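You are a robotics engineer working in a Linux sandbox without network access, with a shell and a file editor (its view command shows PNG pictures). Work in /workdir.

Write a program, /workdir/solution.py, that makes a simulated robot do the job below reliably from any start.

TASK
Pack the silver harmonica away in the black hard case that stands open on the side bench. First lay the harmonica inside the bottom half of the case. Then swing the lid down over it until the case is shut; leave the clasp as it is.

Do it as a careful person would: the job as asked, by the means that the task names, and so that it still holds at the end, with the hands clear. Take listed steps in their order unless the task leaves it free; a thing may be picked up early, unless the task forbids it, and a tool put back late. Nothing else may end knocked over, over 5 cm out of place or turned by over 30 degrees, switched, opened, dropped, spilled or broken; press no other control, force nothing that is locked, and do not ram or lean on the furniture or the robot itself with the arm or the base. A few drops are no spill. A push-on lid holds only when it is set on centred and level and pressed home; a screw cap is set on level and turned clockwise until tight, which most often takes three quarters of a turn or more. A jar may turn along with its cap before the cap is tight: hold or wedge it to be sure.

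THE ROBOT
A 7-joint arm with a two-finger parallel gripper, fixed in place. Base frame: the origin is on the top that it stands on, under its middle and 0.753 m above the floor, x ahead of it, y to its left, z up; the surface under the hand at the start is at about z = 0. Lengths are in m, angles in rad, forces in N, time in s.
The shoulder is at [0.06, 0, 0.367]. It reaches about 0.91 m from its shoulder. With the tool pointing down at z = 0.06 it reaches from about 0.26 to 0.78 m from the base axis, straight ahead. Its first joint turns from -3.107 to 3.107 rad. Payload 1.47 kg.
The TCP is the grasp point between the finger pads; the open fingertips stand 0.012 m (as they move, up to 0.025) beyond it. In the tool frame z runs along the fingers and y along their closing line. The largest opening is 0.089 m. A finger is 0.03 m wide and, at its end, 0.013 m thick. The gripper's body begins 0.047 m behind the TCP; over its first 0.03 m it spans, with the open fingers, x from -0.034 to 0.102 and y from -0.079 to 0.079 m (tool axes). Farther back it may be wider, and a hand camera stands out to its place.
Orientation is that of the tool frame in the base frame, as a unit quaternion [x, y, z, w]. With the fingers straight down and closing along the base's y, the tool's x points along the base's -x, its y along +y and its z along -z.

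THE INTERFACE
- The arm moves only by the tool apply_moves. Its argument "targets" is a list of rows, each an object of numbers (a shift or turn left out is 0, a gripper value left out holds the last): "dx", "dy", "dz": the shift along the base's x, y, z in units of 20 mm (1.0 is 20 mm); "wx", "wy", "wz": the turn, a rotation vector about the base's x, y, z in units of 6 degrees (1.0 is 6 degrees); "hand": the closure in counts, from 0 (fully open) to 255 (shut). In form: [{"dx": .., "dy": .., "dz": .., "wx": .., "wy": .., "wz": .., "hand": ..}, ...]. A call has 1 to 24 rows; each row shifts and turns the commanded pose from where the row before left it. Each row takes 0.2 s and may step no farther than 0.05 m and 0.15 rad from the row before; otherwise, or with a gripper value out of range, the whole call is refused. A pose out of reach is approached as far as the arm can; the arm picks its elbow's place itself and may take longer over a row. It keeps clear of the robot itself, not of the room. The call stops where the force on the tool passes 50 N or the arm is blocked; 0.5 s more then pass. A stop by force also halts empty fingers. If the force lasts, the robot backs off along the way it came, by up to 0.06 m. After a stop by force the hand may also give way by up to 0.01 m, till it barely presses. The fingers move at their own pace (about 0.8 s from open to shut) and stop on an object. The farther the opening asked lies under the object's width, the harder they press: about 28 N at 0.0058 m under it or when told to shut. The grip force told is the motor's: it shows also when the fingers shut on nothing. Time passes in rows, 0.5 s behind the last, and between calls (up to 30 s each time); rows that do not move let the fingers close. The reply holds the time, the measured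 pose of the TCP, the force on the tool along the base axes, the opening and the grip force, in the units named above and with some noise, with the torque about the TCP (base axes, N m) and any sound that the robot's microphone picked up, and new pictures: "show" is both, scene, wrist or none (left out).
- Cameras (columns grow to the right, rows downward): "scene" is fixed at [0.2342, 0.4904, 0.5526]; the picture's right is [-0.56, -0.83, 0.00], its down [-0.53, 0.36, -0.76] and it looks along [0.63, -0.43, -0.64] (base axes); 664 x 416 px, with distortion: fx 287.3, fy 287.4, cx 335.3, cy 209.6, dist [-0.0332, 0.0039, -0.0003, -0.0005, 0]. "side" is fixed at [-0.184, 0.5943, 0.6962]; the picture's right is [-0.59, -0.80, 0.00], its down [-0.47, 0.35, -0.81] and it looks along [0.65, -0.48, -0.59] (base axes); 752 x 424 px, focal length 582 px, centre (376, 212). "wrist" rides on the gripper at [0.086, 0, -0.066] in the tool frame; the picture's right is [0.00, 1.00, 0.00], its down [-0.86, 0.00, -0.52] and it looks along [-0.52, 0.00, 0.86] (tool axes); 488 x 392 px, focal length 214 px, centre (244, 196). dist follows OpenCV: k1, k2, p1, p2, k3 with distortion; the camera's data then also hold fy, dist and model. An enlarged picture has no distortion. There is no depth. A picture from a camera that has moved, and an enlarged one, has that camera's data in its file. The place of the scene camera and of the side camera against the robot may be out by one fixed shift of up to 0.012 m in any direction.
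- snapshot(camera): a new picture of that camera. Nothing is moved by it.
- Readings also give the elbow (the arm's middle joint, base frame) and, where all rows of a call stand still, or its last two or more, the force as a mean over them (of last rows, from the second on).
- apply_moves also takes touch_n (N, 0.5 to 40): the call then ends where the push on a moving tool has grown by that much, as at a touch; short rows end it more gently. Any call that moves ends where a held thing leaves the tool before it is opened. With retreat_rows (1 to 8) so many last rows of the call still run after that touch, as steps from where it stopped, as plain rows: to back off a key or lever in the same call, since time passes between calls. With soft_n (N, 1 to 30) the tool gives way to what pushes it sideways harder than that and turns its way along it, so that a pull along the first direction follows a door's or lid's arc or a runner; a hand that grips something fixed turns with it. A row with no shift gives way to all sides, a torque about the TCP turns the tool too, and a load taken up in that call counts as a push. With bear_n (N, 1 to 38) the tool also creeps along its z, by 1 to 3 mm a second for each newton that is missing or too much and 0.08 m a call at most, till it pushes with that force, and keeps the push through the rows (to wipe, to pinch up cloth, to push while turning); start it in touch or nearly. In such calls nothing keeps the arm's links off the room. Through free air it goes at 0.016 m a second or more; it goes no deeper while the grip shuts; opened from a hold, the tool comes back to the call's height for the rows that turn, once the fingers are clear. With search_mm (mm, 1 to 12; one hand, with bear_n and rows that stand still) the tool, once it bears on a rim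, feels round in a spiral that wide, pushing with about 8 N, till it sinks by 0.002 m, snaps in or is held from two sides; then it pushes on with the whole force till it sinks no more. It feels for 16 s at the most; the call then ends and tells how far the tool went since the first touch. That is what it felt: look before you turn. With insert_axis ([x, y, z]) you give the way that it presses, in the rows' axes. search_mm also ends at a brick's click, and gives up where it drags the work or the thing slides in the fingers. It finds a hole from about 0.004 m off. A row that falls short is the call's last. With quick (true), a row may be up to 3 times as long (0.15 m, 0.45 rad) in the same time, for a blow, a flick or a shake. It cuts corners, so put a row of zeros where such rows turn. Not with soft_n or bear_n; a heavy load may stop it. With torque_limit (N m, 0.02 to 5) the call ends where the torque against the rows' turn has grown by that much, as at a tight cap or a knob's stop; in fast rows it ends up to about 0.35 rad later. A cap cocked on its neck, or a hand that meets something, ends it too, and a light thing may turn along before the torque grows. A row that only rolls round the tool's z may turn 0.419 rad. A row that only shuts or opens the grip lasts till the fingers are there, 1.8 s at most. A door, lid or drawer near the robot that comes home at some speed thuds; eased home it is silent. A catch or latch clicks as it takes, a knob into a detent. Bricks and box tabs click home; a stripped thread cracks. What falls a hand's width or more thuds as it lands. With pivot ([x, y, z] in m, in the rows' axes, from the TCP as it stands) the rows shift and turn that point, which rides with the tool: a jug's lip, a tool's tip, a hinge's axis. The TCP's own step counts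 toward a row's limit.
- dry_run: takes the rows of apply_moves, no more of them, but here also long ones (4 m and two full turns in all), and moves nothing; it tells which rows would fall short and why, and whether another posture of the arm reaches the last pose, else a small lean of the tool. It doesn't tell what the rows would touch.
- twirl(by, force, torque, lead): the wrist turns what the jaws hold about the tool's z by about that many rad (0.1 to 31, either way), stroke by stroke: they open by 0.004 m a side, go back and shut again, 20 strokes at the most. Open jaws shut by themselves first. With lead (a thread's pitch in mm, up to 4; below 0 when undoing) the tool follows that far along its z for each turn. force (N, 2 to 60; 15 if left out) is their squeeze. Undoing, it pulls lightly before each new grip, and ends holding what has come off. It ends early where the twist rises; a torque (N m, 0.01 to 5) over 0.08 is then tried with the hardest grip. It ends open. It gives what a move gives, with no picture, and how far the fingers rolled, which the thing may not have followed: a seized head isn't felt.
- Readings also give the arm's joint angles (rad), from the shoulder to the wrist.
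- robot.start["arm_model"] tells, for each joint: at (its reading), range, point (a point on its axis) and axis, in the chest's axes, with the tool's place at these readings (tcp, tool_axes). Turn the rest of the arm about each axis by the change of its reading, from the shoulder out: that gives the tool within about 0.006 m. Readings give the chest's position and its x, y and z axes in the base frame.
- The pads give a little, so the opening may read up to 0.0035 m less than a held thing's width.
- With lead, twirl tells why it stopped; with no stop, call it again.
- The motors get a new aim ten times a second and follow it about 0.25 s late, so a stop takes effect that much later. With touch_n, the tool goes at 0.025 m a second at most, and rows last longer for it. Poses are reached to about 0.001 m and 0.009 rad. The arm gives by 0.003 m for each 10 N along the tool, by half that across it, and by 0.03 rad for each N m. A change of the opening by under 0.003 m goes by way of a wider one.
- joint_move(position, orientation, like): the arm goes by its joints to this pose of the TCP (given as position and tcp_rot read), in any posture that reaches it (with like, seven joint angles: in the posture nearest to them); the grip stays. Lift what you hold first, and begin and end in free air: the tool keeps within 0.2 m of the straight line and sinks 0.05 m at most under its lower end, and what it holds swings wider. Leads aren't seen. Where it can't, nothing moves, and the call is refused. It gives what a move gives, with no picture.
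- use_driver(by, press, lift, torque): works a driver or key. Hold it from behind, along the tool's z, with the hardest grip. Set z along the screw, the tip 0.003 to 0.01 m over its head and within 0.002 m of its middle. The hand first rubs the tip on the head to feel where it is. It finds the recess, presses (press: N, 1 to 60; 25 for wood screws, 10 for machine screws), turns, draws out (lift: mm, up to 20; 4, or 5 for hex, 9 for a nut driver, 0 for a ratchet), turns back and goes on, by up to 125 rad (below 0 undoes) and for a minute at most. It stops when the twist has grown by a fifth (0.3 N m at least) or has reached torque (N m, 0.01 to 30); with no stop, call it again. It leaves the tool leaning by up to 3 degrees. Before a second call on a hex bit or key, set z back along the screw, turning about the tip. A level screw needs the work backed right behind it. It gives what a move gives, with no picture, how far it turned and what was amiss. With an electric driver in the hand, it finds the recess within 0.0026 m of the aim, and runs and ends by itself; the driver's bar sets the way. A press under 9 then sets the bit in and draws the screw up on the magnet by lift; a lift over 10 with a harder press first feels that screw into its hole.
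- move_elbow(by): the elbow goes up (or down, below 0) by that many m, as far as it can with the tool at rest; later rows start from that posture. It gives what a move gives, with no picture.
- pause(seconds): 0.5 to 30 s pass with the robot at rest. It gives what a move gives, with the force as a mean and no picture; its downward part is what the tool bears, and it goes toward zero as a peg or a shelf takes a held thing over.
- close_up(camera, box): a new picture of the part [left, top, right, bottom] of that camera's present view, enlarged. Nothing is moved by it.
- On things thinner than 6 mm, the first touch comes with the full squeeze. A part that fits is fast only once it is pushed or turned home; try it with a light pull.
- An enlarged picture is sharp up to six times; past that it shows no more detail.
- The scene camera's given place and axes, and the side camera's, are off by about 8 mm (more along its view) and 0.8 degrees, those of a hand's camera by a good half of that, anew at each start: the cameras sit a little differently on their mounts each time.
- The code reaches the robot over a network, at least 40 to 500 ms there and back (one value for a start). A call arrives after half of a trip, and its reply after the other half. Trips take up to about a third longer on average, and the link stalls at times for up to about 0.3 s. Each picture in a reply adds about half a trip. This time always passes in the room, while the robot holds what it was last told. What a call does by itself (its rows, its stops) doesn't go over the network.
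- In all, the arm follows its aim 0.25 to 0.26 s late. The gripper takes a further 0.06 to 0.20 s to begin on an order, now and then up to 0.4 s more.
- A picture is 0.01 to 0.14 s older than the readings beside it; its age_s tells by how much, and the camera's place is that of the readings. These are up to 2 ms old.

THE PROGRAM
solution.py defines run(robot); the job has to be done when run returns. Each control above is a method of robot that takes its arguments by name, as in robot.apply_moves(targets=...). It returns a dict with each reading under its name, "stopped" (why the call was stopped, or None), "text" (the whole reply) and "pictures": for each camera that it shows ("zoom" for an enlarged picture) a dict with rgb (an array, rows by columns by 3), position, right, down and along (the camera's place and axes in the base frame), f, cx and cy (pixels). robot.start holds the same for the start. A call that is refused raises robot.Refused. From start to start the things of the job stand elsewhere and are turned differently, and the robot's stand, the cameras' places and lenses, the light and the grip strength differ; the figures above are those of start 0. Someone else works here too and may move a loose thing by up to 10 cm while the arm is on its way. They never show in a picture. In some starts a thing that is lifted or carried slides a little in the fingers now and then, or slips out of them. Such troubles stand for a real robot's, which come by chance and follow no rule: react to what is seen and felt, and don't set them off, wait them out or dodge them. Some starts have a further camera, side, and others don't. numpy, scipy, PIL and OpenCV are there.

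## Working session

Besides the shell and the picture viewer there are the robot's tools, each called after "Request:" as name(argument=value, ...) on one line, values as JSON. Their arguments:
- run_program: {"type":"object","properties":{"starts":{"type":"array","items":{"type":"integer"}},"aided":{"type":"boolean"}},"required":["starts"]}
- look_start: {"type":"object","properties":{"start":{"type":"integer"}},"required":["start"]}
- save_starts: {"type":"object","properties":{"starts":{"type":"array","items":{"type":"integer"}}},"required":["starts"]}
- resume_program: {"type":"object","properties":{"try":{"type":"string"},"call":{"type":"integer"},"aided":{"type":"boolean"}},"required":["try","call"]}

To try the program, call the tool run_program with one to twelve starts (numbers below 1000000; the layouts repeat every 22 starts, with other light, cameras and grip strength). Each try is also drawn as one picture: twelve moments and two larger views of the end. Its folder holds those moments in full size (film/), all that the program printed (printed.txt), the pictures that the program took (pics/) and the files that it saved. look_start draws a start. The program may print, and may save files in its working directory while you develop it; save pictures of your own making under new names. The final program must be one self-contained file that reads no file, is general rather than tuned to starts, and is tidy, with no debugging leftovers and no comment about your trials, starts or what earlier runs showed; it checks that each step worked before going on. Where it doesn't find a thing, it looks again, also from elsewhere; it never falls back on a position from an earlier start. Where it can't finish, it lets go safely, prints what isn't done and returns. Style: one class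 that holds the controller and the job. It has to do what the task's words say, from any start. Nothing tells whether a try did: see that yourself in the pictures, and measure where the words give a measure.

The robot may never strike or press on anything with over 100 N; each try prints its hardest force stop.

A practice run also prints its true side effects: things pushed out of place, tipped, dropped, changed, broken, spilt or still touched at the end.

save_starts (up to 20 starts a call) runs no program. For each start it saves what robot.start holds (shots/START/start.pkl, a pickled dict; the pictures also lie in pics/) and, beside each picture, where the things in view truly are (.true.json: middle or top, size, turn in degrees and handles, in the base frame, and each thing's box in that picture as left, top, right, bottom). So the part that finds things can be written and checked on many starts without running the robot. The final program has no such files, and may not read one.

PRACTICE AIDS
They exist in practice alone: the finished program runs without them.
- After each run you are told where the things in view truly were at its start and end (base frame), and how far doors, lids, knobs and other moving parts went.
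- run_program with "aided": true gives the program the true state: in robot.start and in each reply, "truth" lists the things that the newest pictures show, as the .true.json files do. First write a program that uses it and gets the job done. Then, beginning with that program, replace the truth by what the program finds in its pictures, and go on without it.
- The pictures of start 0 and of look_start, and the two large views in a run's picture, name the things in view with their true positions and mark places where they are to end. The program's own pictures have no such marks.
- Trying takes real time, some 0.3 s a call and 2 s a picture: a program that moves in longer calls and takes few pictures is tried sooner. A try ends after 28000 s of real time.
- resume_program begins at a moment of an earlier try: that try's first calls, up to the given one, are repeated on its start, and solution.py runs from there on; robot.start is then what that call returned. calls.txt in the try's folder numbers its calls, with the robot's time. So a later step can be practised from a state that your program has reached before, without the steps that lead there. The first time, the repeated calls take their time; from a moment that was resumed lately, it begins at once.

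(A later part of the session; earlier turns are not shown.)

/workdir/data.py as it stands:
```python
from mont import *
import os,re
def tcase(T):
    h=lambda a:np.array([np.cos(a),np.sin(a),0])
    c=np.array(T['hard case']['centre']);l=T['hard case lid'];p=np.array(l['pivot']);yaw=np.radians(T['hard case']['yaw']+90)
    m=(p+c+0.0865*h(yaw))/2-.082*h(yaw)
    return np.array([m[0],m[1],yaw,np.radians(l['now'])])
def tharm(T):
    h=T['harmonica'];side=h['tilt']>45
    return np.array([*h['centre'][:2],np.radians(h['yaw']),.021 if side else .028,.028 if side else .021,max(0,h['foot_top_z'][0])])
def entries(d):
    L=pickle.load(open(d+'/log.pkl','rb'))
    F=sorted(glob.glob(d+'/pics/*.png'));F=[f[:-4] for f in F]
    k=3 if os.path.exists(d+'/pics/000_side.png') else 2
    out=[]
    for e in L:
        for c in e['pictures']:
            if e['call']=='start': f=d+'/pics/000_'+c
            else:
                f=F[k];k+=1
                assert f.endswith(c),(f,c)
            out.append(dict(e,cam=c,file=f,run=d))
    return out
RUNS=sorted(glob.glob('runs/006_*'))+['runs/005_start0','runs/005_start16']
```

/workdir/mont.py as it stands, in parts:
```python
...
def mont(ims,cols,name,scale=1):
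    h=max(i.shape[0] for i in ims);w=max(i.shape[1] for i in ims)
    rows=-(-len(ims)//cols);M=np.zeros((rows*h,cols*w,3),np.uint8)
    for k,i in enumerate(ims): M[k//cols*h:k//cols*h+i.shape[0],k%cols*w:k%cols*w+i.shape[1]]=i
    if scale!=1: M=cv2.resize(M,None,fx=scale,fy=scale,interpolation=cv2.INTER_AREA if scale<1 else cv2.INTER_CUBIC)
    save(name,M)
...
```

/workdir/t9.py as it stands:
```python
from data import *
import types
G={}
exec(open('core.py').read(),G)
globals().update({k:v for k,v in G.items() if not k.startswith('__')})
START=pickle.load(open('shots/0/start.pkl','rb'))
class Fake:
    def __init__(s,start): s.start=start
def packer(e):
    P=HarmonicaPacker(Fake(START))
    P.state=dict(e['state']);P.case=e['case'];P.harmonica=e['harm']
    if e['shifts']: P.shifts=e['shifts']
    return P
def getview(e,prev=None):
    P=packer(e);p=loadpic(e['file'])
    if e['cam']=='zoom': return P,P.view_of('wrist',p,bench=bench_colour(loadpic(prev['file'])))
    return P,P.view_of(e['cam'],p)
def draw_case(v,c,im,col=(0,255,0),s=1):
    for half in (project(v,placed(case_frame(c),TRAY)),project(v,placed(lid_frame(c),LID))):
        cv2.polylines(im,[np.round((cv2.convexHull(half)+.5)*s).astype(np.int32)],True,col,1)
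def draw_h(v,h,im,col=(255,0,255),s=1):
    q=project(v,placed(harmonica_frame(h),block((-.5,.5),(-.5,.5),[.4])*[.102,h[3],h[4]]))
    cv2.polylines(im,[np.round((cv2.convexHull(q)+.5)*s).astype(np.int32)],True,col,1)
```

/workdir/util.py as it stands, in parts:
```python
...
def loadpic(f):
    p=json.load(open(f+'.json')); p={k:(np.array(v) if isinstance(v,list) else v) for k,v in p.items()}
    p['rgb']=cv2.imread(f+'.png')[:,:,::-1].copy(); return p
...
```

Request:
run_program(starts=[3,4,5,6,7,9,11,13], aided=true)

```text
start 3: the program ran to its end; ended at 406 s after 211 calls; force stops 0; side effects: none; picture: runs/009_start3/film.png
truly, at the start (base frame, m): harmonica middle [0.371, 0.377, 0.011], turned -56.0 degrees; hard case middle [0.296, 0.234, 0.01], turned 40.0 degrees; hard case lid middle [0.231, 0.31, 0.103], turned to 90.0 degrees (shut 0.0, open 110.0); hat pad middle [0.525, 0.226, 0.035], slid to -0.0 (shut 0.0, open 0.002); clap pad middle [0.489, 0.197, 0.035], slid to -0.0 (shut 0.0, open 0.002); snare pad middle [0.561, 0.255, 0.035], slid to -0.0 (shut 0.0, open 0.002); hard case clasp middle [0.365, 0.177, 0.023], slid to 0.016 (shut 0.0, open 0.016); kick pad middle [0.597, 0.284, 0.035], slid to -0.0 (shut 0.0, open 0.002); tempo knob middle [0.556, 0.158, 0.039], turned to 135.0 degrees (shut 0.0, open 270.0); drum machine middle [0.566, 0.212, 0.017], turned -141.0 degrees; start button middle [0.525, 0.135, 0.034], slid to -0.0 (shut 0.0, open 0.002); orange usb stick middle [0.602, 0.373, 0.004], turned -135.0 degrees; record button middle [0.403, 0.077, 0.032], slid to -0.0 (shut 0.0, open 0.002); recorder power switch middle [0.371, 0.076, 0.033], slid to 0.0 (shut 0.0, open 0.011); recorder phantom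 power button middle [0.389, 0.056, 0.032], slid to -0.0 (shut 0.0, open 0.002); yellow jack plug middle [0.684, 0.405, 0.007], turned -174.0 degrees
truly, at the end (base frame, m): harmonica middle [0.386, 0.203, 0.027], turned -33.0 degrees; hard case middle [0.296, 0.234, 0.01], turned 40.0 degrees; hard case lid middle [0.231, 0.31, 0.103], turned to 90.0 degrees (shut 0.0, open 110.0); hard case clasp middle [0.365, 0.177, 0.023], slid to 0.016 (shut 0.0, open 0.016); clap pad middle [0.489, 0.197, 0.035], slid to -0.0 (shut 0.0, open 0.002); recorder power switch middle [0.371, 0.076, 0.033], slid to 0.0 (shut 0.0, open 0.011); record button middle [0.403, 0.077, 0.032], slid to -0.0 (shut 0.0, open 0.002); hat pad middle [0.525, 0.226, 0.035], slid to -0.0 (shut 0.0, open 0.002); recorder phantom power button middle [0.389, 0.056, 0.032], slid to -0.0 (shut 0.0, open 0.002); start button middle [0.525, 0.135, 0.034], slid to -0.0 (shut 0.0, open 0.002); play button middle [0.375, 0.036, 0.032], slid to -0.0 (shut 0.0, open 0.002); tempo knob middle [0.556, 0.158, 0.039], turned to 135.0 degrees (shut 0.0, open 270.0); snare pad middle [0.561, 0.255, 0.035], slid to -0.0 (shut 0.0, open 0.002); field recorder middle [0.41, 0.043, 0.015], turned -124.0 degrees; drum machine middle [0.566, 0.212, 0.017], turned -141.0 degrees; kick pad middle [0.597, 0.284, 0.035], slid to -0.0 (shut 0.0, open 0.002)
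truly, parts that move: hard case lid turns from 0 (shut) to 110 (open) degrees: 90 at the start, 90 to 90 on the way, 90 at the end; hat pad slides from 0 (shut) to 2 (open) mm: -0 at the start, -0 to -0 on the way, -0 at the end; clap pad slides from 0 (shut) to 2 (open) mm: -0 at the start, -0 to -0 on the way, -0 at the end; snare pad slides from 0 (shut) to 2 (open) mm: -0 at the start, -0 to -0 on the way, -0 at the end; hard case clasp slides from 0 (shut) to 16 (open) mm: 16 at the start, 16 to 16 on the way, 16 at the end; kick pad slides from 0 (shut) to 2 (open) mm: -0 at the start, -0 to -0 on the way, -0 at the end; tempo knob turns from 0 (shut) to 270 (open) degrees: 135 at the start, 135 to 135 on the way, 135 at the end; start button slides from 0 (shut) to 2 (open) mm: -0 at the start, -0 to -0 on the way, -0 at the end
Not done: the harmonica is not in the case, and the lid is not shut (the harmonica could not be laid in the case).

start 4: the program ran to its end; ended at 200 s after 112 calls; force stops 0; side effects: none; picture: runs/009_start4/film.png
truly, at the start (base frame, m): harmonica middle [0.437, 0.526, 0.011], turned -35.0 degrees; hard case middle [0.278, 0.188, 0.01], turned 37.0 degrees; hard case lid middle [0.217, 0.268, 0.103], turned to 90.0 degrees (shut 0.0, open 110.0)
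truly, at the end (base frame, m): harmonica middle [0.273, 0.189, 0.017], turned -9.0 degrees; hard case middle [0.278, 0.188, 0.01], turned 37.0 degrees; hard case lid middle [0.276, 0.19, 0.034], turned to -0.0 degrees (shut 0.0, open 110.0); hard case clasp middle [0.343, 0.129, 0.023], slid to 0.016 (shut 0.0, open 0.016); recorder power switch middle [0.442, 0.147, 0.033], slid to 0.0 (shut 0.0, open 0.011); recorder phantom power button middle [0.46, 0.127, 0.032], slid to -0.0 (shut 0.0, open 0.002); play button middle [0.446, 0.106, 0.032], slid to -0.0 (shut 0.0, open 0.002); record button middle [0.474, 0.148, 0.032], slid to -0.0 (shut 0.0, open 0.002); headphone plug middle [0.348, 0.051, 0.006], turned 45.0 degrees; field recorder middle [0.481, 0.113, 0.015], turned -124.0 degrees; clap pad middle [0.56, 0.267, 0.035], slid to -0.0 (shut 0.0, open 0.002); start button middle [0.596, 0.206, 0.034], slid to -0.0 (shut 0.0, open 0.002); hat pad middle [0.596, 0.296, 0.035], slid to -0.0 (shut 0.0, open 0.002); headphone lead middle [0.36, -0.049, 0.004]; tempo knob middle [0.626, 0.228, 0.039], turned to 135.0 degrees (shut 0.0, open 270.0)
truly, parts that move: hard case lid turns from 0 (shut) to 110 (open) degrees: 90 at the start, -0 to 90 on the way, -0 at the end; hard case clasp slides from 0 (shut) to 16 (open) mm: 16 at the start, 16 to 16 on the way, 16 at the end; recorder power switch slides from 0 (shut) to 11 (open) mm: 0 at the start, 0 to 0 on the way, 0 at the end; recorder phantom power button slides from 0 (shut) to 2 (open) mm: -0 at the start, -0 to -0 on the way, -0 at the end; play button slides from 0 (shut) to 2 (open) mm: -0 at the start, -0 to -0 on the way, -0 at the end; record button slides from 0 (shut) to 2 (open) mm: -0 at the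 start, -0 to -0 on the way, -0 at the end; clap pad slides from 0 (shut) to 2 (open) mm: -0 at the start, -0 to -0 on the way, -0 at the end; start button slides from 0 (shut) to 2 (open) mm: -0 at the start, -0 to -0 on the way, -0 at the end
The harmonica is in the case, and the lid is shut.

start 5: the program ran to its end; ended at 339 s after 185 calls; force stops 0; side effects: none; picture: runs/009_start5/film.png
truly, at the start (base frame, m): harmonica middle [0.533, 0.625, 0.011], turned -96.0 degrees; hard case middle [0.356, 0.285, 0.01], turned 127.0 degrees; hard case lid middle [0.276, 0.224, 0.103], turned to 90.0 degrees (shut 0.0, open 110.0)
truly, at the end (base frame, m): harmonica middle [0.354, 0.281, 0.017], turned 6.0 degrees; hard case middle [0.356, 0.285, 0.01], turned 127.0 degrees; hard case lid middle [0.353, 0.282, 0.04], turned to 3.7 degrees (shut 0.0, open 110.0); hard case clasp middle [0.42, 0.345, 0.023], slid to 0.0102 (shut 0.0, open 0.016); recorder power switch middle [0.513, 0.217, 0.033], slid to 0.0 (shut 0.0, open 0.011); play button middle [0.517, 0.177, 0.032], slid to -0.0 (shut 0.0, open 0.002); recorder phantom power button middle [0.531, 0.198, 0.032], slid to -0.0 (shut 0.0, open 0.002); record button middle [0.545, 0.219, 0.032], slid to -0.0 (shut 0.0, open 0.002); headphone plug middle [0.419, 0.122, 0.006], turned 45.0 degrees; field recorder middle [0.552, 0.184, 0.015], turned -124.0 degrees; clap pad middle [0.631, 0.338, 0.035], slid to -0.0 (shut 0.0, open 0.002); headphone lead middle [0.431, 0.022, 0.004]; start button middle [0.666, 0.277, 0.034], slid to -0.0 (shut 0.0, open 0.002)
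truly, parts that move: hard case lid turns from 0 (shut) to 110 (open) degrees: 90 at the start, 3.7 to 90 on the way, 3.7 at the end; hard case clasp slides from 0 (shut) to 16 (open) mm: 16 at the start, 10.2 to 16 on the way, 10.2 at the end; play button slides from 0 (shut) to 2 (open) mm: -0 at the start, -0 to -0 on the way, -0 at the end; record button slides from 0 (shut) to 2 (open) mm: -0 at the start, -0 to -0 on the way, -0 at the end; clap pad slides from 0 (shut) to 2 (open) mm: -0 at the start, -0 to -0 on the way, -0 at the end; start button slides from 0 (shut) to 2 (open) mm: -0 at the start, -0 to -0 on the way, -0 at the end; recorder power switch slides from 0 (shut) to 11 (open) mm: 0 at the start, 0 to 0 on the way, 0 at the end; recorder phantom power button slides from 0 (shut) to 2 (open) mm: -0 at the start, -0 to -0 on the way, -0 at the end
Not done: the lid is not shut (the lid could not be shut).

start 6: the program ran to its end; ended at 246 s after 131 calls; force stops 0; side effects: none; picture: runs/009_start6/film.png
truly, at the start (base frame, m): harmonica middle [0.489, 0.399, 0.011], turned 61.0 degrees; hard case middle [0.194, 0.272, 0.01], turned 36.0 degrees; hard case lid middle [0.134, 0.354, 0.103], turned to 90.0 degrees (shut 0.0, open 110.0); snare pad middle [0.526, 0.219, 0.035], slid to -0.0 (shut 0.0, open 0.002); hat pad middle [0.49, 0.19, 0.035], slid to -0.0 (shut 0.0, open 0.002); kick pad middle [0.561, 0.248, 0.035], slid to -0.0 (shut 0.0, open 0.002); clap pad middle [0.454, 0.161, 0.035], slid to -0.0 (shut 0.0, open 0.002); drum machine power switch middle [0.593, 0.223, 0.035], slid to 0.0 (shut 0.0, open 0.011); drum machine middle [0.53, 0.177, 0.017], turned -141.0 degrees; tempo knob middle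 [0.52, 0.122, 0.039], turned to 135.0 degrees (shut 0.0, open 270.0); orange usb stick middle [0.567, 0.338, 0.004], turned -135.0 degrees; start button middle [0.49, 0.1, 0.034], slid to -0.0 (shut 0.0, open 0.002); hard case clasp middle [0.258, 0.211, 0.023], slid to 0.016 (shut 0.0, open 0.016); yellow jack plug middle [0.648, 0.37, 0.007], turned -174.0 degrees; record button middle [0.368, 0.042, 0.032], slid to -0.0 (shut 0.0, open 0.002); recorder power switch middle [0.336, 0.041, 0.033], slid to 0.0 (shut 0.0, open 0.011)
truly, at the end (base frame, m): harmonica middle [0.191, 0.275, 0.017], turned -85.0 degrees; hard case middle [0.194, 0.272, 0.01], turned 36.0 degrees; hard case lid middle [0.191, 0.275, 0.034], turned to -0.0 degrees (shut 0.0, open 110.0); hard case clasp middle [0.258, 0.211, 0.023], slid to 0.016 (shut 0.0, open 0.016); clap pad middle [0.454, 0.161, 0.035], slid to -0.0 (shut 0.0, open 0.002); recorder power switch middle [0.336, 0.041, 0.033], slid to 0.0 (shut 0.0, open 0.011); hat pad middle [0.49, 0.19, 0.035], slid to -0.0 (shut 0.0, open 0.002); record button middle [0.368, 0.042, 0.032], slid to -0.0 (shut 0.0, open 0.002); snare pad middle [0.526, 0.219, 0.035], slid to -0.0 (shut 0.0, open 0.002); recorder phantom power button middle [0.354, 0.021, 0.032], slid to -0.0 (shut 0.0, open 0.002); play button middle [0.34, 0.0, 0.032], slid to -0.0 (shut 0.0, open 0.002)
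truly, parts that move: hard case lid turns from 0 (shut) to 110 (open) degrees: 90 at the start, -0 to 90 on the way, -0 at the end; snare pad slides from 0 (shut) to 2 (open) mm: -0 at the start, -0 to -0 on the way, -0 at the end; hat pad slides from 0 (shut) to 2 (open) mm: -0 at the start, -0 to -0 on the way, -0 at the end; kick pad slides from 0 (shut) to 2 (open) mm: -0 at the start, -0 to -0 on the way, -0 at the end; clap pad slides from 0 (shut) to 2 (open) mm: -0 at the start, -0 to -0 on the way, -0 at the end; drum machine power switch slides from 0 (shut) to 11 (open) mm: 0 at the start, 0 to 0 on the way, 0 at the end; tempo knob turns from 0 (shut) to 270 (open) degrees: 135 at the start, 135 to 135 on the way, 135 at the end; start button slides from 0 (shut) to 2 (open) mm: -0 at the start, -0 to -0 on the way, -0 at the end
The harmonica is in the case, and the lid is shut.

start 7: the program ran to its end; ended at 143 s after 83 calls; force stops 0; side effects: none; picture: runs/009_start7/film.png
truly, at the start (base frame, m): harmonica middle [0.554, 0.586, 0.011], turned 98.0 degrees; hard case middle [0.28, 0.333, 0.01], turned -41.0 degrees; hard case lid middle [0.346, 0.409, 0.103], turned to 90.0 degrees (shut 0.0, open 110.0); clap pad middle [0.489, 0.197, 0.035], slid to -0.0 (shut 0.0, open 0.002); hat pad middle [0.525, 0.226, 0.035], slid to -0.0 (shut 0.0, open 0.002); snare pad middle [0.561, 0.255, 0.035], slid to -0.0 (shut 0.0, open 0.002); tempo knob middle [0.556, 0.158, 0.039], turned to 135.0 degrees (shut 0.0, open 270.0); start button middle [0.525, 0.135, 0.034], slid to -0.0 (shut 0.0, open 0.002); kick pad middle [0.597, 0.284, 0.035], slid to -0.0 (shut 0.0, open 0.002); drum machine middle [0.566, 0.212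, 0.017], turned -141.0 degrees; record button middle [0.403, 0.077, 0.032], slid to -0.0 (shut 0.0, open 0.002); recorder power switch middle [0.371, 0.076, 0.033], slid to 0.0 (shut 0.0, open 0.011); recorder phantom power button middle [0.389, 0.056, 0.032], slid to -0.0 (shut 0.0, open 0.002); play button middle [0.375, 0.036, 0.032], slid to -0.0 (shut 0.0, open 0.002); field recorder middle [0.41, 0.043, 0.015], turned -124.0 degrees; orange usb stick middle [0.602, 0.373, 0.004], turned -135.0 degrees
truly, at the end (base frame, m): harmonica middle [0.283, 0.337, 0.017], turned 81.0 degrees; hard case middle [0.28, 0.333, 0.01], turned -41.0 degrees; hard case lid middle [0.282, 0.335, 0.034], turned to -0.0 degrees (shut 0.0, open 110.0); hard case clasp middle [0.236, 0.256, 0.023], slid to 0.016 (shut 0.0, open 0.016); clap pad middle [0.489, 0.197, 0.035], slid to -0.0 (shut 0.0, open 0.002); record button middle [0.403, 0.077, 0.032], slid to -0.0 (shut 0.0, open 0.002); recorder phantom power button middle [0.389, 0.056, 0.032], slid to -0.0 (shut 0.0, open 0.002); hat pad middle [0.525, 0.226, 0.035], slid to -0.0 (shut 0.0, open 0.002); play button middle [0.375, 0.036, 0.032], slid to -0.0 (shut 0.0, open 0.002); field recorder middle [0.41, 0.043, 0.015], turned -124.0 degrees; snare pad middle [0.561, 0.255, 0.035], slid to -0.0 (shut 0.0, open 0.002); start button middle [0.525, 0.135, 0.034], slid to -0.0 (shut 0.0, open 0.002); tempo knob middle [0.556, 0.158, 0.039], turned to 135.0 degrees (shut 0.0, open 270.0)
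truly, parts that move: hard case lid turns from 0 (shut) to 110 (open) degrees: 90 at the start, -0 to 90 on the way, -0 at the end; clap pad slides from 0 (shut) to 2 (open) mm: -0 at the start, -0 to -0 on the way, -0 at the end; hat pad slides from 0 (shut) to 2 (open) mm: -0 at the start, -0 to -0 on the way, -0 at the end; snare pad slides from 0 (shut) to 2 (open) mm: -0 at the start, -0 to -0 on the way, -0 at the end; tempo knob turns from 0 (shut) to 270 (open) degrees: 135 at the start, 135 to 135 on the way, 135 at the end; start button slides from 0 (shut) to 2 (open) mm: -0 at the start, -0 to -0 on the way, -0 at the end; kick pad slides from 0 (shut) to 2 (open) mm: -0 at the start, -0 to -0 on the way, -0 at the end; record button slides from 0 (shut) to 2 (open) mm: -0 at the start, -0 to -0 on the way, -0 at the end
The harmonica is in the case, and the lid is shut.

start 9: the program ran to its end; ended at 198 s after 87 calls; force stops 0; side effects: none; picture: runs/009_start9/film.png
truly, at the start (base frame, m): harmonica middle [0.421, 0.463, 0.011], turned -50.0 degrees; hard case middle [0.238, 0.317, 0.01], turned -130.0 degrees; hard case lid middle [0.316, 0.253, 0.103], turned to 90.0 degrees (shut 0.0, open 110.0); hard case clasp middle [0.161, 0.36, 0.023], slid to 0.016 (shut 0.0, open 0.016)
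truly, at the end (base frame, m): harmonica middle [0.242, 0.314, 0.017], turned 110.0 degrees; hard case middle [0.238, 0.317, 0.01], turned -130.0 degrees; hard case lid middle [0.241, 0.315, 0.034], turned to -0.0 degrees (shut 0.0, open 110.0); hard case clasp middle [0.161, 0.36, 0.023], slid to 0.016 (shut 0.0, open 0.016); record button middle [0.439, 0.113, 0.032], slid to -0.0 (shut 0.0, open 0.002); recorder phantom power button middle [0.425, 0.092, 0.032], slid to -0.0 (shut 0.0, open 0.002); play button middle [0.411, 0.071, 0.032], slid to -0.0 (shut 0.0, open 0.002); clap pad middle [0.525, 0.232, 0.035], slid to -0.0 (shut 0.0, open 0.002)
truly, parts that move: hard case lid turns from 0 (shut) to 110 (open) degrees: 90 at the start, -0 to 90 on the way, -0 at the end; hard case clasp slides from 0 (shut) to 16 (open) mm: 16 at the start, 16 to 16 on the way, 16 at the end; record button slides from 0 (shut) to 2 (open) mm: -0 at the start, -0 to -0 on the way, -0 at the end; play button slides from 0 (shut) to 2 (open) mm: -0 at the start, -0 to -0 on the way, -0 at the end; clap pad slides from 0 (shut) to 2 (open) mm: -0 at the start, -0 to -0 on the way, -0 at the end; hat pad slides from 0 (shut) to 2 (open) mm: -0 at the start, -0 to -0 on the way, -0 at the end; recorder phantom power button slides from 0 (shut) to 2 (open) mm: -0 at the start, -0 to -0 on the way, -0 at the end; snare pad slides from 0 (shut) to 2 (open) mm: -0 at the start, -0 to -0 on the way, -0 at the end
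The harmonica is in the case, and the lid is shut.

start 11: the program ran to its end; ended at 125 s after 65 calls; force stops 0; side effects: none; picture: runs/009_start11/film.png
truly, at the start (base frame, m): harmonica middle [0.474, 0.423, 0.011], turned 58.0 degrees; hard case middle [0.234, 0.253, 0.01], turned 32.0 degrees; hard case lid middle [0.18, 0.339, 0.103], turned to 90.0 degrees (shut 0.0, open 110.0); clap pad middle [0.489, 0.197, 0.035], slid to -0.0 (shut 0.0, open 0.002); hat pad middle [0.525, 0.226, 0.035], slid to -0.0 (shut 0.0, open 0.002); hard case clasp middle [0.293, 0.188, 0.023], slid to 0.016 (shut 0.0, open 0.016); start button middle [0.525, 0.135, 0.034], slid to -0.0 (shut 0.0, open 0.002); record button middle [0.403, 0.077, 0.032], slid to -0.0 (shut 0.0, open 0.002); tempo knob middle [0.556, 0.158, 0.039], turned to 135.0 degrees (shut 0.0, open 270.0); snare pad middle [0.561, 0.255, 0.035], slid to -0.0 (shut 0.0, open 0.002); recorder phantom power button middle [0.389, 0.056, 0.032], slid to -0.0 (shut 0.0, open 0.002); play button middle [0.375, 0.036, 0.032], slid to -0.0 (shut 0.0, open 0.002); drum machine middle [0.566, 0.212, 0.017], turned -141.0 degrees; kick pad middle [0.597, 0.284, 0.035], slid to -0.0 (shut 0.0, open 0.002); field recorder middle [0.41, 0.043, 0.015], turned -124.0 degrees
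truly, at the end (base frame, m): harmonica middle [0.225, 0.258, 0.017], turned -29.0 degrees; hard case middle [0.234, 0.253, 0.01], turned 32.0 degrees; hard case lid middle [0.232, 0.255, 0.034], turned to -0.0 degrees (shut 0.0, open 110.0); hard case clasp middle [0.293, 0.188, 0.023], slid to 0.016 (shut 0.0, open 0.016); recorder power switch middle [0.371, 0.076, 0.033], slid to 0.0 (shut 0.0, open 0.011); clap pad middle [0.489, 0.197, 0.035], slid to -0.0 (shut 0.0, open 0.002); record button middle [0.403, 0.077, 0.032], slid to -0.0 (shut 0.0, open 0.002); recorder phantom power button middle [0.389, 0.056, 0.032], slid to -0.0 (shut 0.0, open 0.002); hat pad middle [0.525, 0.226, 0.035], slid to -0.0 (shut 0.0, open 0.002); play button middle [0.375, 0.036, 0.032], slid to -0.0 (shut 0.0, open 0.002); snare pad middle [0.561, 0.255, 0.035], slid to -0.0 (shut 0.0, open 0.002); start button middle [0.525, 0.135, 0.034], slid to -0.0 (shut 0.0, open 0.002); field recorder middle [0.41, 0.043, 0.015], turned -124.0 degrees; tempo knob middle [0.556, 0.158, 0.039], turned to 135.0 degrees (shut 0.0, open 270.0); drum machine middle [0.566, 0.212, 0.017], turned -141.0 degrees; headphone plug middle [0.278, -0.019, 0.006], turned 45.0 degrees
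truly, parts that move: hard case lid turns from 0 (shut) to 110 (open) degrees: 90 at the start, -0 to 90 on the way, -0 at the end; clap pad slides from 0 (shut) to 2 (open) mm: -0 at the start, -0 to -0 on the way, -0 at the end; hat pad slides from 0 (shut) to 2 (open) mm: -0 at the start, -0 to -0 on the way, -0 at the end; hard case clasp slides from 0 (shut) to 16 (open) mm: 16 at the start, 16 to 16 on the way, 16 at the end; start button slides from 0 (shut) to 2 (open) mm: -0 at the start, -0 to -0 on the way, -0 at the end; record button slides from 0 (shut) to 2 (open) mm: -0 at the start, -0 to -0 on the way, -0 at the end; tempo knob turns from 0 (shut) to 270 (open) degrees: 135 at the start, 135 to 135 on the way, 135 at the end; snare pad slides from 0 (shut) to 2 (open) mm: -0 at the start, -0 to -0 on the way, -0 at the end
The harmonica is in the case, and the lid is shut.

start 13: the program ran to its end; ended at 180 s after 96 calls; force stops 0; side effects: none; picture: runs/009_start13/film.png
truly, at the start (base frame, m): harmonica middle [0.407, 0.491, 0.011], turned 135.0 degrees; hard case middle [0.274, 0.195, 0.01], turned -128.0 degrees; hard case lid middle [0.353, 0.133, 0.103], turned to 90.0 degrees (shut 0.0, open 110.0); record button middle [0.403, 0.077, 0.032], slid to -0.0 (shut 0.0, open 0.002); recorder phantom power button middle [0.389, 0.056, 0.032], slid to -0.0 (shut 0.0, open 0.002); play button middle [0.375, 0.036, 0.032], slid to -0.0 (shut 0.0, open 0.002); clap pad middle [0.489, 0.197, 0.035], slid to -0.0 (shut 0.0, open 0.002); field recorder middle [0.41, 0.043, 0.015], turned -124.0 degrees; start button middle [0.525, 0.135, 0.034], slid to -0.0 (shut 0.0, open 0.002); hat pad middle [0.525,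 0.226, 0.035], slid to -0.0 (shut 0.0, open 0.002); tempo knob middle [0.556, 0.158, 0.039], turned to 135.0 degrees (shut 0.0, open 270.0); hard case clasp middle [0.196, 0.236, 0.023], slid to 0.016 (shut 0.0, open 0.016); snare pad middle [0.561, 0.255, 0.035], slid to -0.0 (shut 0.0, open 0.002); headphone plug middle [0.278, -0.019, 0.006], turned 45.0 degrees; drum machine middle [0.566, 0.212, 0.017], turned -141.0 degrees; microphone plug middle [0.537, -0.008, 0.009], turned 15.0 degrees
truly, at the end (base frame, m): harmonica middle [0.27, 0.206, 0.017], turned 172.0 degrees; hard case middle [0.274, 0.195, 0.01], turned -128.0 degrees; hard case lid middle [0.276, 0.194, 0.034], turned to -0.0 degrees (shut 0.0, open 110.0); hard case clasp middle [0.195, 0.236, 0.023], slid to 0.016 (shut 0.0, open 0.016); record button middle [0.403, 0.077, 0.032], slid to -0.0 (shut 0.0, open 0.002); clap pad middle [0.489, 0.197, 0.035], slid to -0.0 (shut 0.0, open 0.002); recorder phantom power button middle [0.389, 0.056, 0.032], slid to -0.0 (shut 0.0, open 0.002); play button middle [0.375, 0.036, 0.032], slid to -0.0 (shut 0.0, open 0.002); hat pad middle [0.525, 0.226, 0.035], slid to -0.0 (shut 0.0, open 0.002); start button middle [0.525, 0.135, 0.034], slid to -0.0 (shut 0.0, open 0.002); field recorder middle [0.41, 0.043, 0.015], turned -124.0 degrees; tempo knob middle [0.556, 0.158, 0.039], turned to 135.0 degrees (shut 0.0, open 270.0); snare pad middle [0.561, 0.255, 0.035], slid to -0.0 (shut 0.0, open 0.002); drum machine middle [0.566, 0.212, 0.017], turned -141.0 degrees; headphone plug middle [0.278, -0.019, 0.006], turned 45.0 degrees; kick pad middle [0.597, 0.284, 0.035], slid to -0.0 (shut 0.0, open 0.002)
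truly, parts that move: hard case lid turns from 0 (shut) to 110 (open) degrees: 90 at the start, -0 to 90.1 on the way, -0 at the end; record button slides from 0 (shut) to 2 (open) mm: -0 at the start, -0 to -0 on the way, -0 at the end; recorder phantom power button slides from 0 (shut) to 2 (open) mm: -0 at the start, -0 to -0 on the way, -0 at the end; play button slides from 0 (shut) to 2 (open) mm: -0 at the start, -0 to -0 on the way, -0 at the end; clap pad slides from 0 (shut) to 2 (open) mm: -0 at the start, -0 to -0 on the way, -0 at the end; start button slides from 0 (shut) to 2 (open) mm: -0 at the start, -0 to -0 on the way, -0 at the end; hat pad slides from 0 (shut) to 2 (open) mm: -0 at the start, -0 to -0 on the way, -0 at the end; tempo knob turns from 0 (shut) to 270 (open) degrees: 135 at the start, 135 to 135 on the way, 135 at the end
The harmonica is in the case, and the lid is shut.
```

```bash
cd /workdir && python3 ev2.py runs/009* | cut -c1-700; grep -v "^[0-9]* *pic\|agree\|follow_case\|sight_harm" runs/009_start5/trace.txt | awk '/EXP/{f=1} f' | cut -c1-175 | head -48
```

```text
009_start11 i.99 w.98 w.98 <EXP tangentout gap -0.006> i.93 room17 lid-0.0422
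009_start13 i.99 w.98 w.98 <EXP radialin gap 0.039> i.79 room-26 crowd0.05 w.54 w.53 i.95 room8 lid-0.0944
009_start3 i.95 w.94 w.96 <EXP radial gap 0.044> i.98 w.52 [watch_harmonica False] [pick None] i.99 w.52 [watch_harmonica False] [pick None] i.99 w.51 [watch_harmonica False] [pick None] i.99 w.52 [watch_harmonica False] [pick None] i.99 w.51 [watch_harmonica False] [pick None] i.99 w.53 [watch_harmonica False] [pick None] i.99 w.50 [watch_harmonica False] [pick None] i.99 w.51 [watch_harmonica False] [pick None] i.99 w.51 [watch_harmonica False] [pick None] i.99 w.50 [watch_harmonica False] [pick None] i.99 w.52 [watch_harmonica False] [pick None] i.99 w.52 [watch_harmonica False] [pick None] i.99 w.53 [watch_harmonica False] [pick None] i.99
009_start4 i.97 w.98 w.99 {carry stopped in row 14: the held thing left the tool; the command} [carry None] i.97 crowd0.13 w.89 w.98 {carry stopped in row 7: the held thing left the tool; the commande} [carry None] i.76 w.89 w.97 i.93 room19 lid-0.0137
009_start5 i.97 w.96 w.97 <EXP outside gap 0.045> i.88 crowd0.96 w.77 w.83 {pick stopped in row 6: the force on the tool changed by as much a} w.84 {drag stopped in row 13: the force on the tool changed by as much } [drag None] [pick None] i.87 w.87 w.94 i.94 room19 [swing_lid False] lid-0.0243 [swing_lid False] lid-0.0298 [swing_lid False] lid-0.0142 [swing_lid False] lid-0.0435
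009_start6 i.99 w.99 w.99 <EXP side> {start stopped in row 1: the held thing left the tool; the commande} i.99 w.99 w.99 {carry stopped in row 21: the held thing left the tool; the command} [carry None] i.98 w.86 w.95 {carry stopped in row 8: the held thing left the tool; the commande} [carry None] i.97 w.75 w.93 i.89 room19 lid0.0106
009_start7 i.99 w.98 w.99 <EXP belief> [case_has_moved True] i.96 room21 <EXP belief2> [case_has_moved True] [swing_lid False] lid1.5672 lid-0.012
009_start9 i.93 w.98 w.98 {carry stopped in row 8: the held thing left the tool; the commande} [carry None] i.63 w.88 w.96 i.95 room20 {swing_lid heard: thud stopped in row 24: the force on the tool changed} lid-0.0362
EXP outside gap 0.045
34 start apply t66 [0.3792, 0.3891, 0.0785] F [0.8, 0.3, -1.1] w 0.0282 [0.3, 0.8, 0.5, 1.8, 0.0, 0.9, -2.3]
35 start apply t68 [0.3792, 0.3865, 0.0628] F [0.0, -0.1, -0.2] w 0.0282 [0.3, 0.8, 0.5, 1.8, 0.0, 0.9, -2.3]
36 start apply t70 [0.3792, 0.3866, 0.0628] F [0.0, -0.4, -0.1] w 0.0403 [0.3, 0.8, 0.5, 1.8, 0.0, 0.9, -2.3]
37 start apply t71 [0.3792, 0.3866, 0.0628] F [0.1, 0.4, 0.1] w 0.0456 [0.3, 0.8, 0.5, 1.8, 0.0, 0.9, -2.3]
38 start apply t73 [0.3794, 0.3863, 0.1125] F [-0.7, 0.3, 0.0] w 0.0456 [0.3, 0.7, 0.5, 1.8, 0.0, 1.0, -2.3]
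39 inspect apply t76 [0.3818, 0.3858, 0.271] F [0.3, 0.0, -1.0] w 0.0456 [0.3, 0.4, 0.6, 1.7, 0.1, 1.3, -2.2]
40 inspect joint t79 [0.3652, 0.3807, 0.335] F [0.0, 0.8, -0.4] w 0.0456 [0.9, -0.1, 0.0, 2.1, 0.0, 0.9, -0.0]
41 inspect apply t81 [0.3645, 0.38, 0.335] F [0.1, 0.3, -0.3] w 0.0456 [0.9, -0.1, 0.0, 2.1, 0.0, 0.9, -0.0]
   TRUE H [0.373, 0.392, 0.011] -4.0 0 C [0.356, 0.285, 0.01] 127.0
   fit inspect ([0.3744, 0.394, -0.0834, 0.028, 0.021, 0.0], 0.886)
>> inspect True C [0.3558, 0.2816, 3.7845, 1.5697] H [0.3744, 0.394, -0.0834, 0.028, 0.021, 0.0] room -0.0576
   grasp [3.142, 0.698, -0.024, 0.0] crowd 0.96
   TRUE H [0.373, 0.392, 0.011] -4.0 0 C [0.356, 0.285, 0.01] 127.0
   fit watch_harmonica ([0.3746, 0.3944, -0.0884, 0.028, 0.021, 0.0], 0.774)
>> watch_harmonica True C [0.3558, 0.2816, 3.7845, 1.5697] H [0.3746, 0.3944, -0.0884, 0.028, 0.021, 0.0]
   TRUE H [0.373, 0.392, 0.011] -4.0 0 C [0.356, 0.285, 0.01] 127.0
   fit watch_harmonica ([0.3743, 0.393, -0.0828, 0.028, 0.021, 0.0], 0.839)
>> watch_harmonica True C [0.3558, 0.2816, 3.7845, 1.5697] H [0.3743, 0.393, -0.0828, 0.028, 0.021, 0.0]
   TRUE H [0.373, 0.392, 0.011] -4.0 0 C [0.356, 0.285, 0.01] 127.0
   fit watch_harmonica ([0.3742, 0.3931, -0.0761, 0.028, 0.021, 0.0], 0.840)
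>> watch_harmonica True C [0.3558, 0.2816, 3.7845, 1.5697] H [0.3742, 0.3931, -0.0761, 0.028, 0.021, 0.0]
56 drag apply t114 [0.4099, 0.39, 0.2709] F [-1.1, 0.0, 0.5] w 0.0521 [0.6, 0.7, 0.0, 1.3, 0.4, 1.7, -2.5]
57 drag joint t118 [0.3746, 0.3932, 0.3031] F [0.2, 0.3, -0.3] w 0.0521 [1.0, 0.1, -0.1, 1.9, 0.0, 1.1, -0.0]
58 drag apply t119 [0.3738, 0.3936, 0.3029] F [0.4, 0.3, 0.1] w 0.0521 [1.0, 0.1, -0.1, 1.9, 0.0, 1.1, -0.0]
60 drag apply t121 [0.3738, 0.3936, 0.3029] F [-0.6, 0.2, 0.0] w 0.0 [1.0, 0.1, -0.1, 1.9, 0.0, 1.1, -0.0]
61 drag apply t124 [0.375, 0.3941, 0.0755] F [0.6, -0.4, -0.1] w 0.0 [0.9, 0.6, 0.0, 2.1, -0.0, 0.5, 0.0]
62 drag apply t127 [0.3737, 0.3906, 0.0453] F [0.5, -0.4, 1.8] w 0.0 [0.9, 0.6, 0.0, 2.1, -0.0, 0.4, 0.0] stopped in row 13: the force on the tool changed by as much as was as
63 drag apply t130 [0.4056, 0.4236, 0.0453] F [-0.5, -0.9, 5.9] w 0.0 [0.9, 0.7, 0.0, 1.9, -0.0, 0.5, 0.0]
64 drag apply t132 [0.4052, 0.4233, 0.0721] F [0.5, 0.2, -0.2] w 0.0 [0.9, 0.7, 0.0, 1.9, -0.0, 0.6, 0.0]
>> drag None C [0.3558, 0.2816, 3.7845, 1.5697] H [0.3742, 0.3931, -0.0761, 0.028, 0.021, 0.0]
>> pick None C [0.3558, 0.2816, 3.7845, 1.5697] H [0.3742, 0.3931, -0.0761, 0.028, 0.021, 0.0]
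65 start apply t134 [0.4053, 0.4232, 0.0731] F [0.2, 0.1, -0.3] w 0.0444 [0.9, 0.7, 0.0, 1.9, -0.0, 0.6, 0.0]
66 start apply t136 [0.4054, 0.4236, 0.1232] F [-0.2, 0.6, 0.2] w 0.0444 [0.9, 0.5, 0.0, 1.9, -0.0, 0.7, 0.0]
67 inspect apply t138 [0.4049, 0.4234, 0.269] F [-1.0, 0.6, -0.3] w 0.0444 [0.8, 0.3, 0.1, 1.8, -0.0, 1.0, 0.0]
68 inspect joint t140 [0.3686, 0.386, 0.3351] F [-0.6, 0.5, 1.3] w 0.0444 [0.8, -0.0, 0.1, 2.1, 0.0, 0.9, -0.0]
69 inspect apply t141 [0.3688, 0.3865, 0.3349] F [1.2, -0.1, -0.3] w 0.0444 [0.8, -0.0, 0.1, 2.1, 0.0, 0.9, -0.0]
   TRUE H [0.404, 0.423, 0.011] -4.0 0 C [0.356, 0.285, 0.01] 127.0
   fit inspect ([0.4059, 0.4255, -0.068, 0.028, 0.021, 0.0], 0.872)
>> inspect True C [0.3563, 0.281, 3.7801, 1.5726] H [0.4059, 0.4255, -0.068, 0.028, 0.021, 0.0] room -0.0921
   grasp [0.0, 0.0, 0.0, 0.0] crowd 0.00
   TRUE H [0.404, 0.423, 0.011] -4.0 0 C [0.356, 0.285, 0.01] 127.0
   fit watch_harmonica ([0.4047, 0.4261, -0.0803, 0.028, 0.021, 0.0], 0.874)
>> watch_harmonica True C [0.3563, 0.281, 3.7801, 1.5726] H [0.4047, 0.4261, -0.0803, 0.028, 0.021, 0.0]
   TRUE H [0.404, 0.423, 0.011] -4.0 0 C [0.356, 0.285, 0.01] 127.0
   fit watch_harmonica ([0.4053, 0.4259, -0.0548, 0.028, 0.021, 0.0], 0.944)
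>> watch_harmonica True C [0.3563, 0.281, 3.7801, 1.5726] H [0.4053, 0.4259, -0.0548, 0.028, 0.021, 0.0]
>> pick pose C [0.3563, 0.281, 3.7801, 1.5726] H [0.4053, 0.4259, -0.0548, 0.028, 0.021, 0.0]
```

```bash
cd /workdir && grep -v "^[0-9]* *pic\|agree\|follow_case\|sight_harm" runs/009_start3/trace.txt | awk '/EXP/{f=1} f' | cut -c1-175 | sed -n 8,16p; grep "swing_lid" runs/009_start5/trace.txt | grep "stopped" | cut -c1-120; python3 - <<'EOF'
exec(open('/workdir/t9.py').read())
ims=[]
E=entries('runs/009_start3');k=[i for i,e in enumerate(E) if e['cam']=='zoom']
for i in (k[1],k[1]+1): 
    P,v=getview(E[i],E[i-1]);im=v['rgb'].copy()
    if E[i]['cam']!='zoom': draw_h(v,P.harmonica,im)
    ims.append(lab(im,'3 '+E[i]['file'][-10:]))
E=entries('runs/009_start5');k=[i for i,e in enumerate(E) if e['cam']=='zoom']
for i in (k[1],k[1]+3,k[2]): ims.append(lab(loadpic(E[i]['file'])['rgb'],'5 '+E[i]['file'][-10:]))
E=entries('runs/009_start13');k=[i for i,e in enumerate(E) if e['cam']=='zoom']
for i in (k[1],k[1]+1): ims.append(lab(loadpic(E[i]['file'])['rgb'],'13 '+E[i]['file'][-10:]))
E=entries('runs/009_start9');k=[i for i,e in enumerate(E) if e['cam']=='zoom']
ims.append(lab(loadpic(E[k[1]]['file'])['rgb'],'9'))
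mont(ims,4,'m1',.8)
EOF
```

```text
40 inspect apply t71 [0.3683, 0.2006, 0.3346] F [-0.4, 0.7, -0.5] w 0.0452 [0.6, -0.5, -0.0, 2.5, -0.0, 0.9, 0.0]
   TRUE H [0.386, 0.203, 0.027] -33.0 20 C [0.296, 0.234, 0.01] 40.0
   fit inspect ([0.387, 0.2031, 2.5884, 0.028, 0.021, 0.015], 0.989)
>> inspect True C [0.2931, 0.2349, 2.2482, 1.5652] H [0.387, 0.2031, 2.5884, 0.028, 0.021, 0.015] room -0.0597
   grasp [3.142, 0.0, 0.012, 0.0] crowd 0.00
   TRUE H [0.386, 0.203, 0.027] -33.0 20 C [0.296, 0.234, 0.01] 40.0
   fit watch_harmonica ([0.3913, 0.203, 2.5808, 0.028, 0.021, 0.015], 0.529)
>> watch_harmonica False C [0.2931, 0.2349, 2.2482, 1.5652] H [0.387, 0.2031, 2.5884, 0.028, 0.021, 0.015]
>> pick None C [0.2931, 0.2349, 2.2482, 1.5652] H [0.387, 0.2031, 2.5884, 0.028, 0.021, 0.015]
115 swing_lid apply t230 [0.3971, 0.3124, 0.0734] F [-0.6, 0.2, 0.8] w 0.0 [0.8, 0.5, -0.0, 2.3, 0.1, 0.4, 0.1] stopped 
136 swing_lid apply t264 [0.3966, 0.3103, 0.0735] F [-0.3, -0.5, 1.1] w 0.0 [0.7, 0.5, 0.0, 2.3, -0.0, 0.4, 0.1] stopped
157 swing_lid apply t298 [0.399, 0.3105, 0.0737] F [0.2, 0.3, 0.7] w 0.0 [0.7, 0.5, 0.0, 2.3, 0.0, 0.4, 0.1] stopped in 
178 swing_lid apply t331 [0.3982, 0.3099, 0.0736] F [-0.1, -0.4, 0.9] w 0.0 [0.7, 0.5, 0.0, 2.3, -0.0, 0.4, 0.1] stopped
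```

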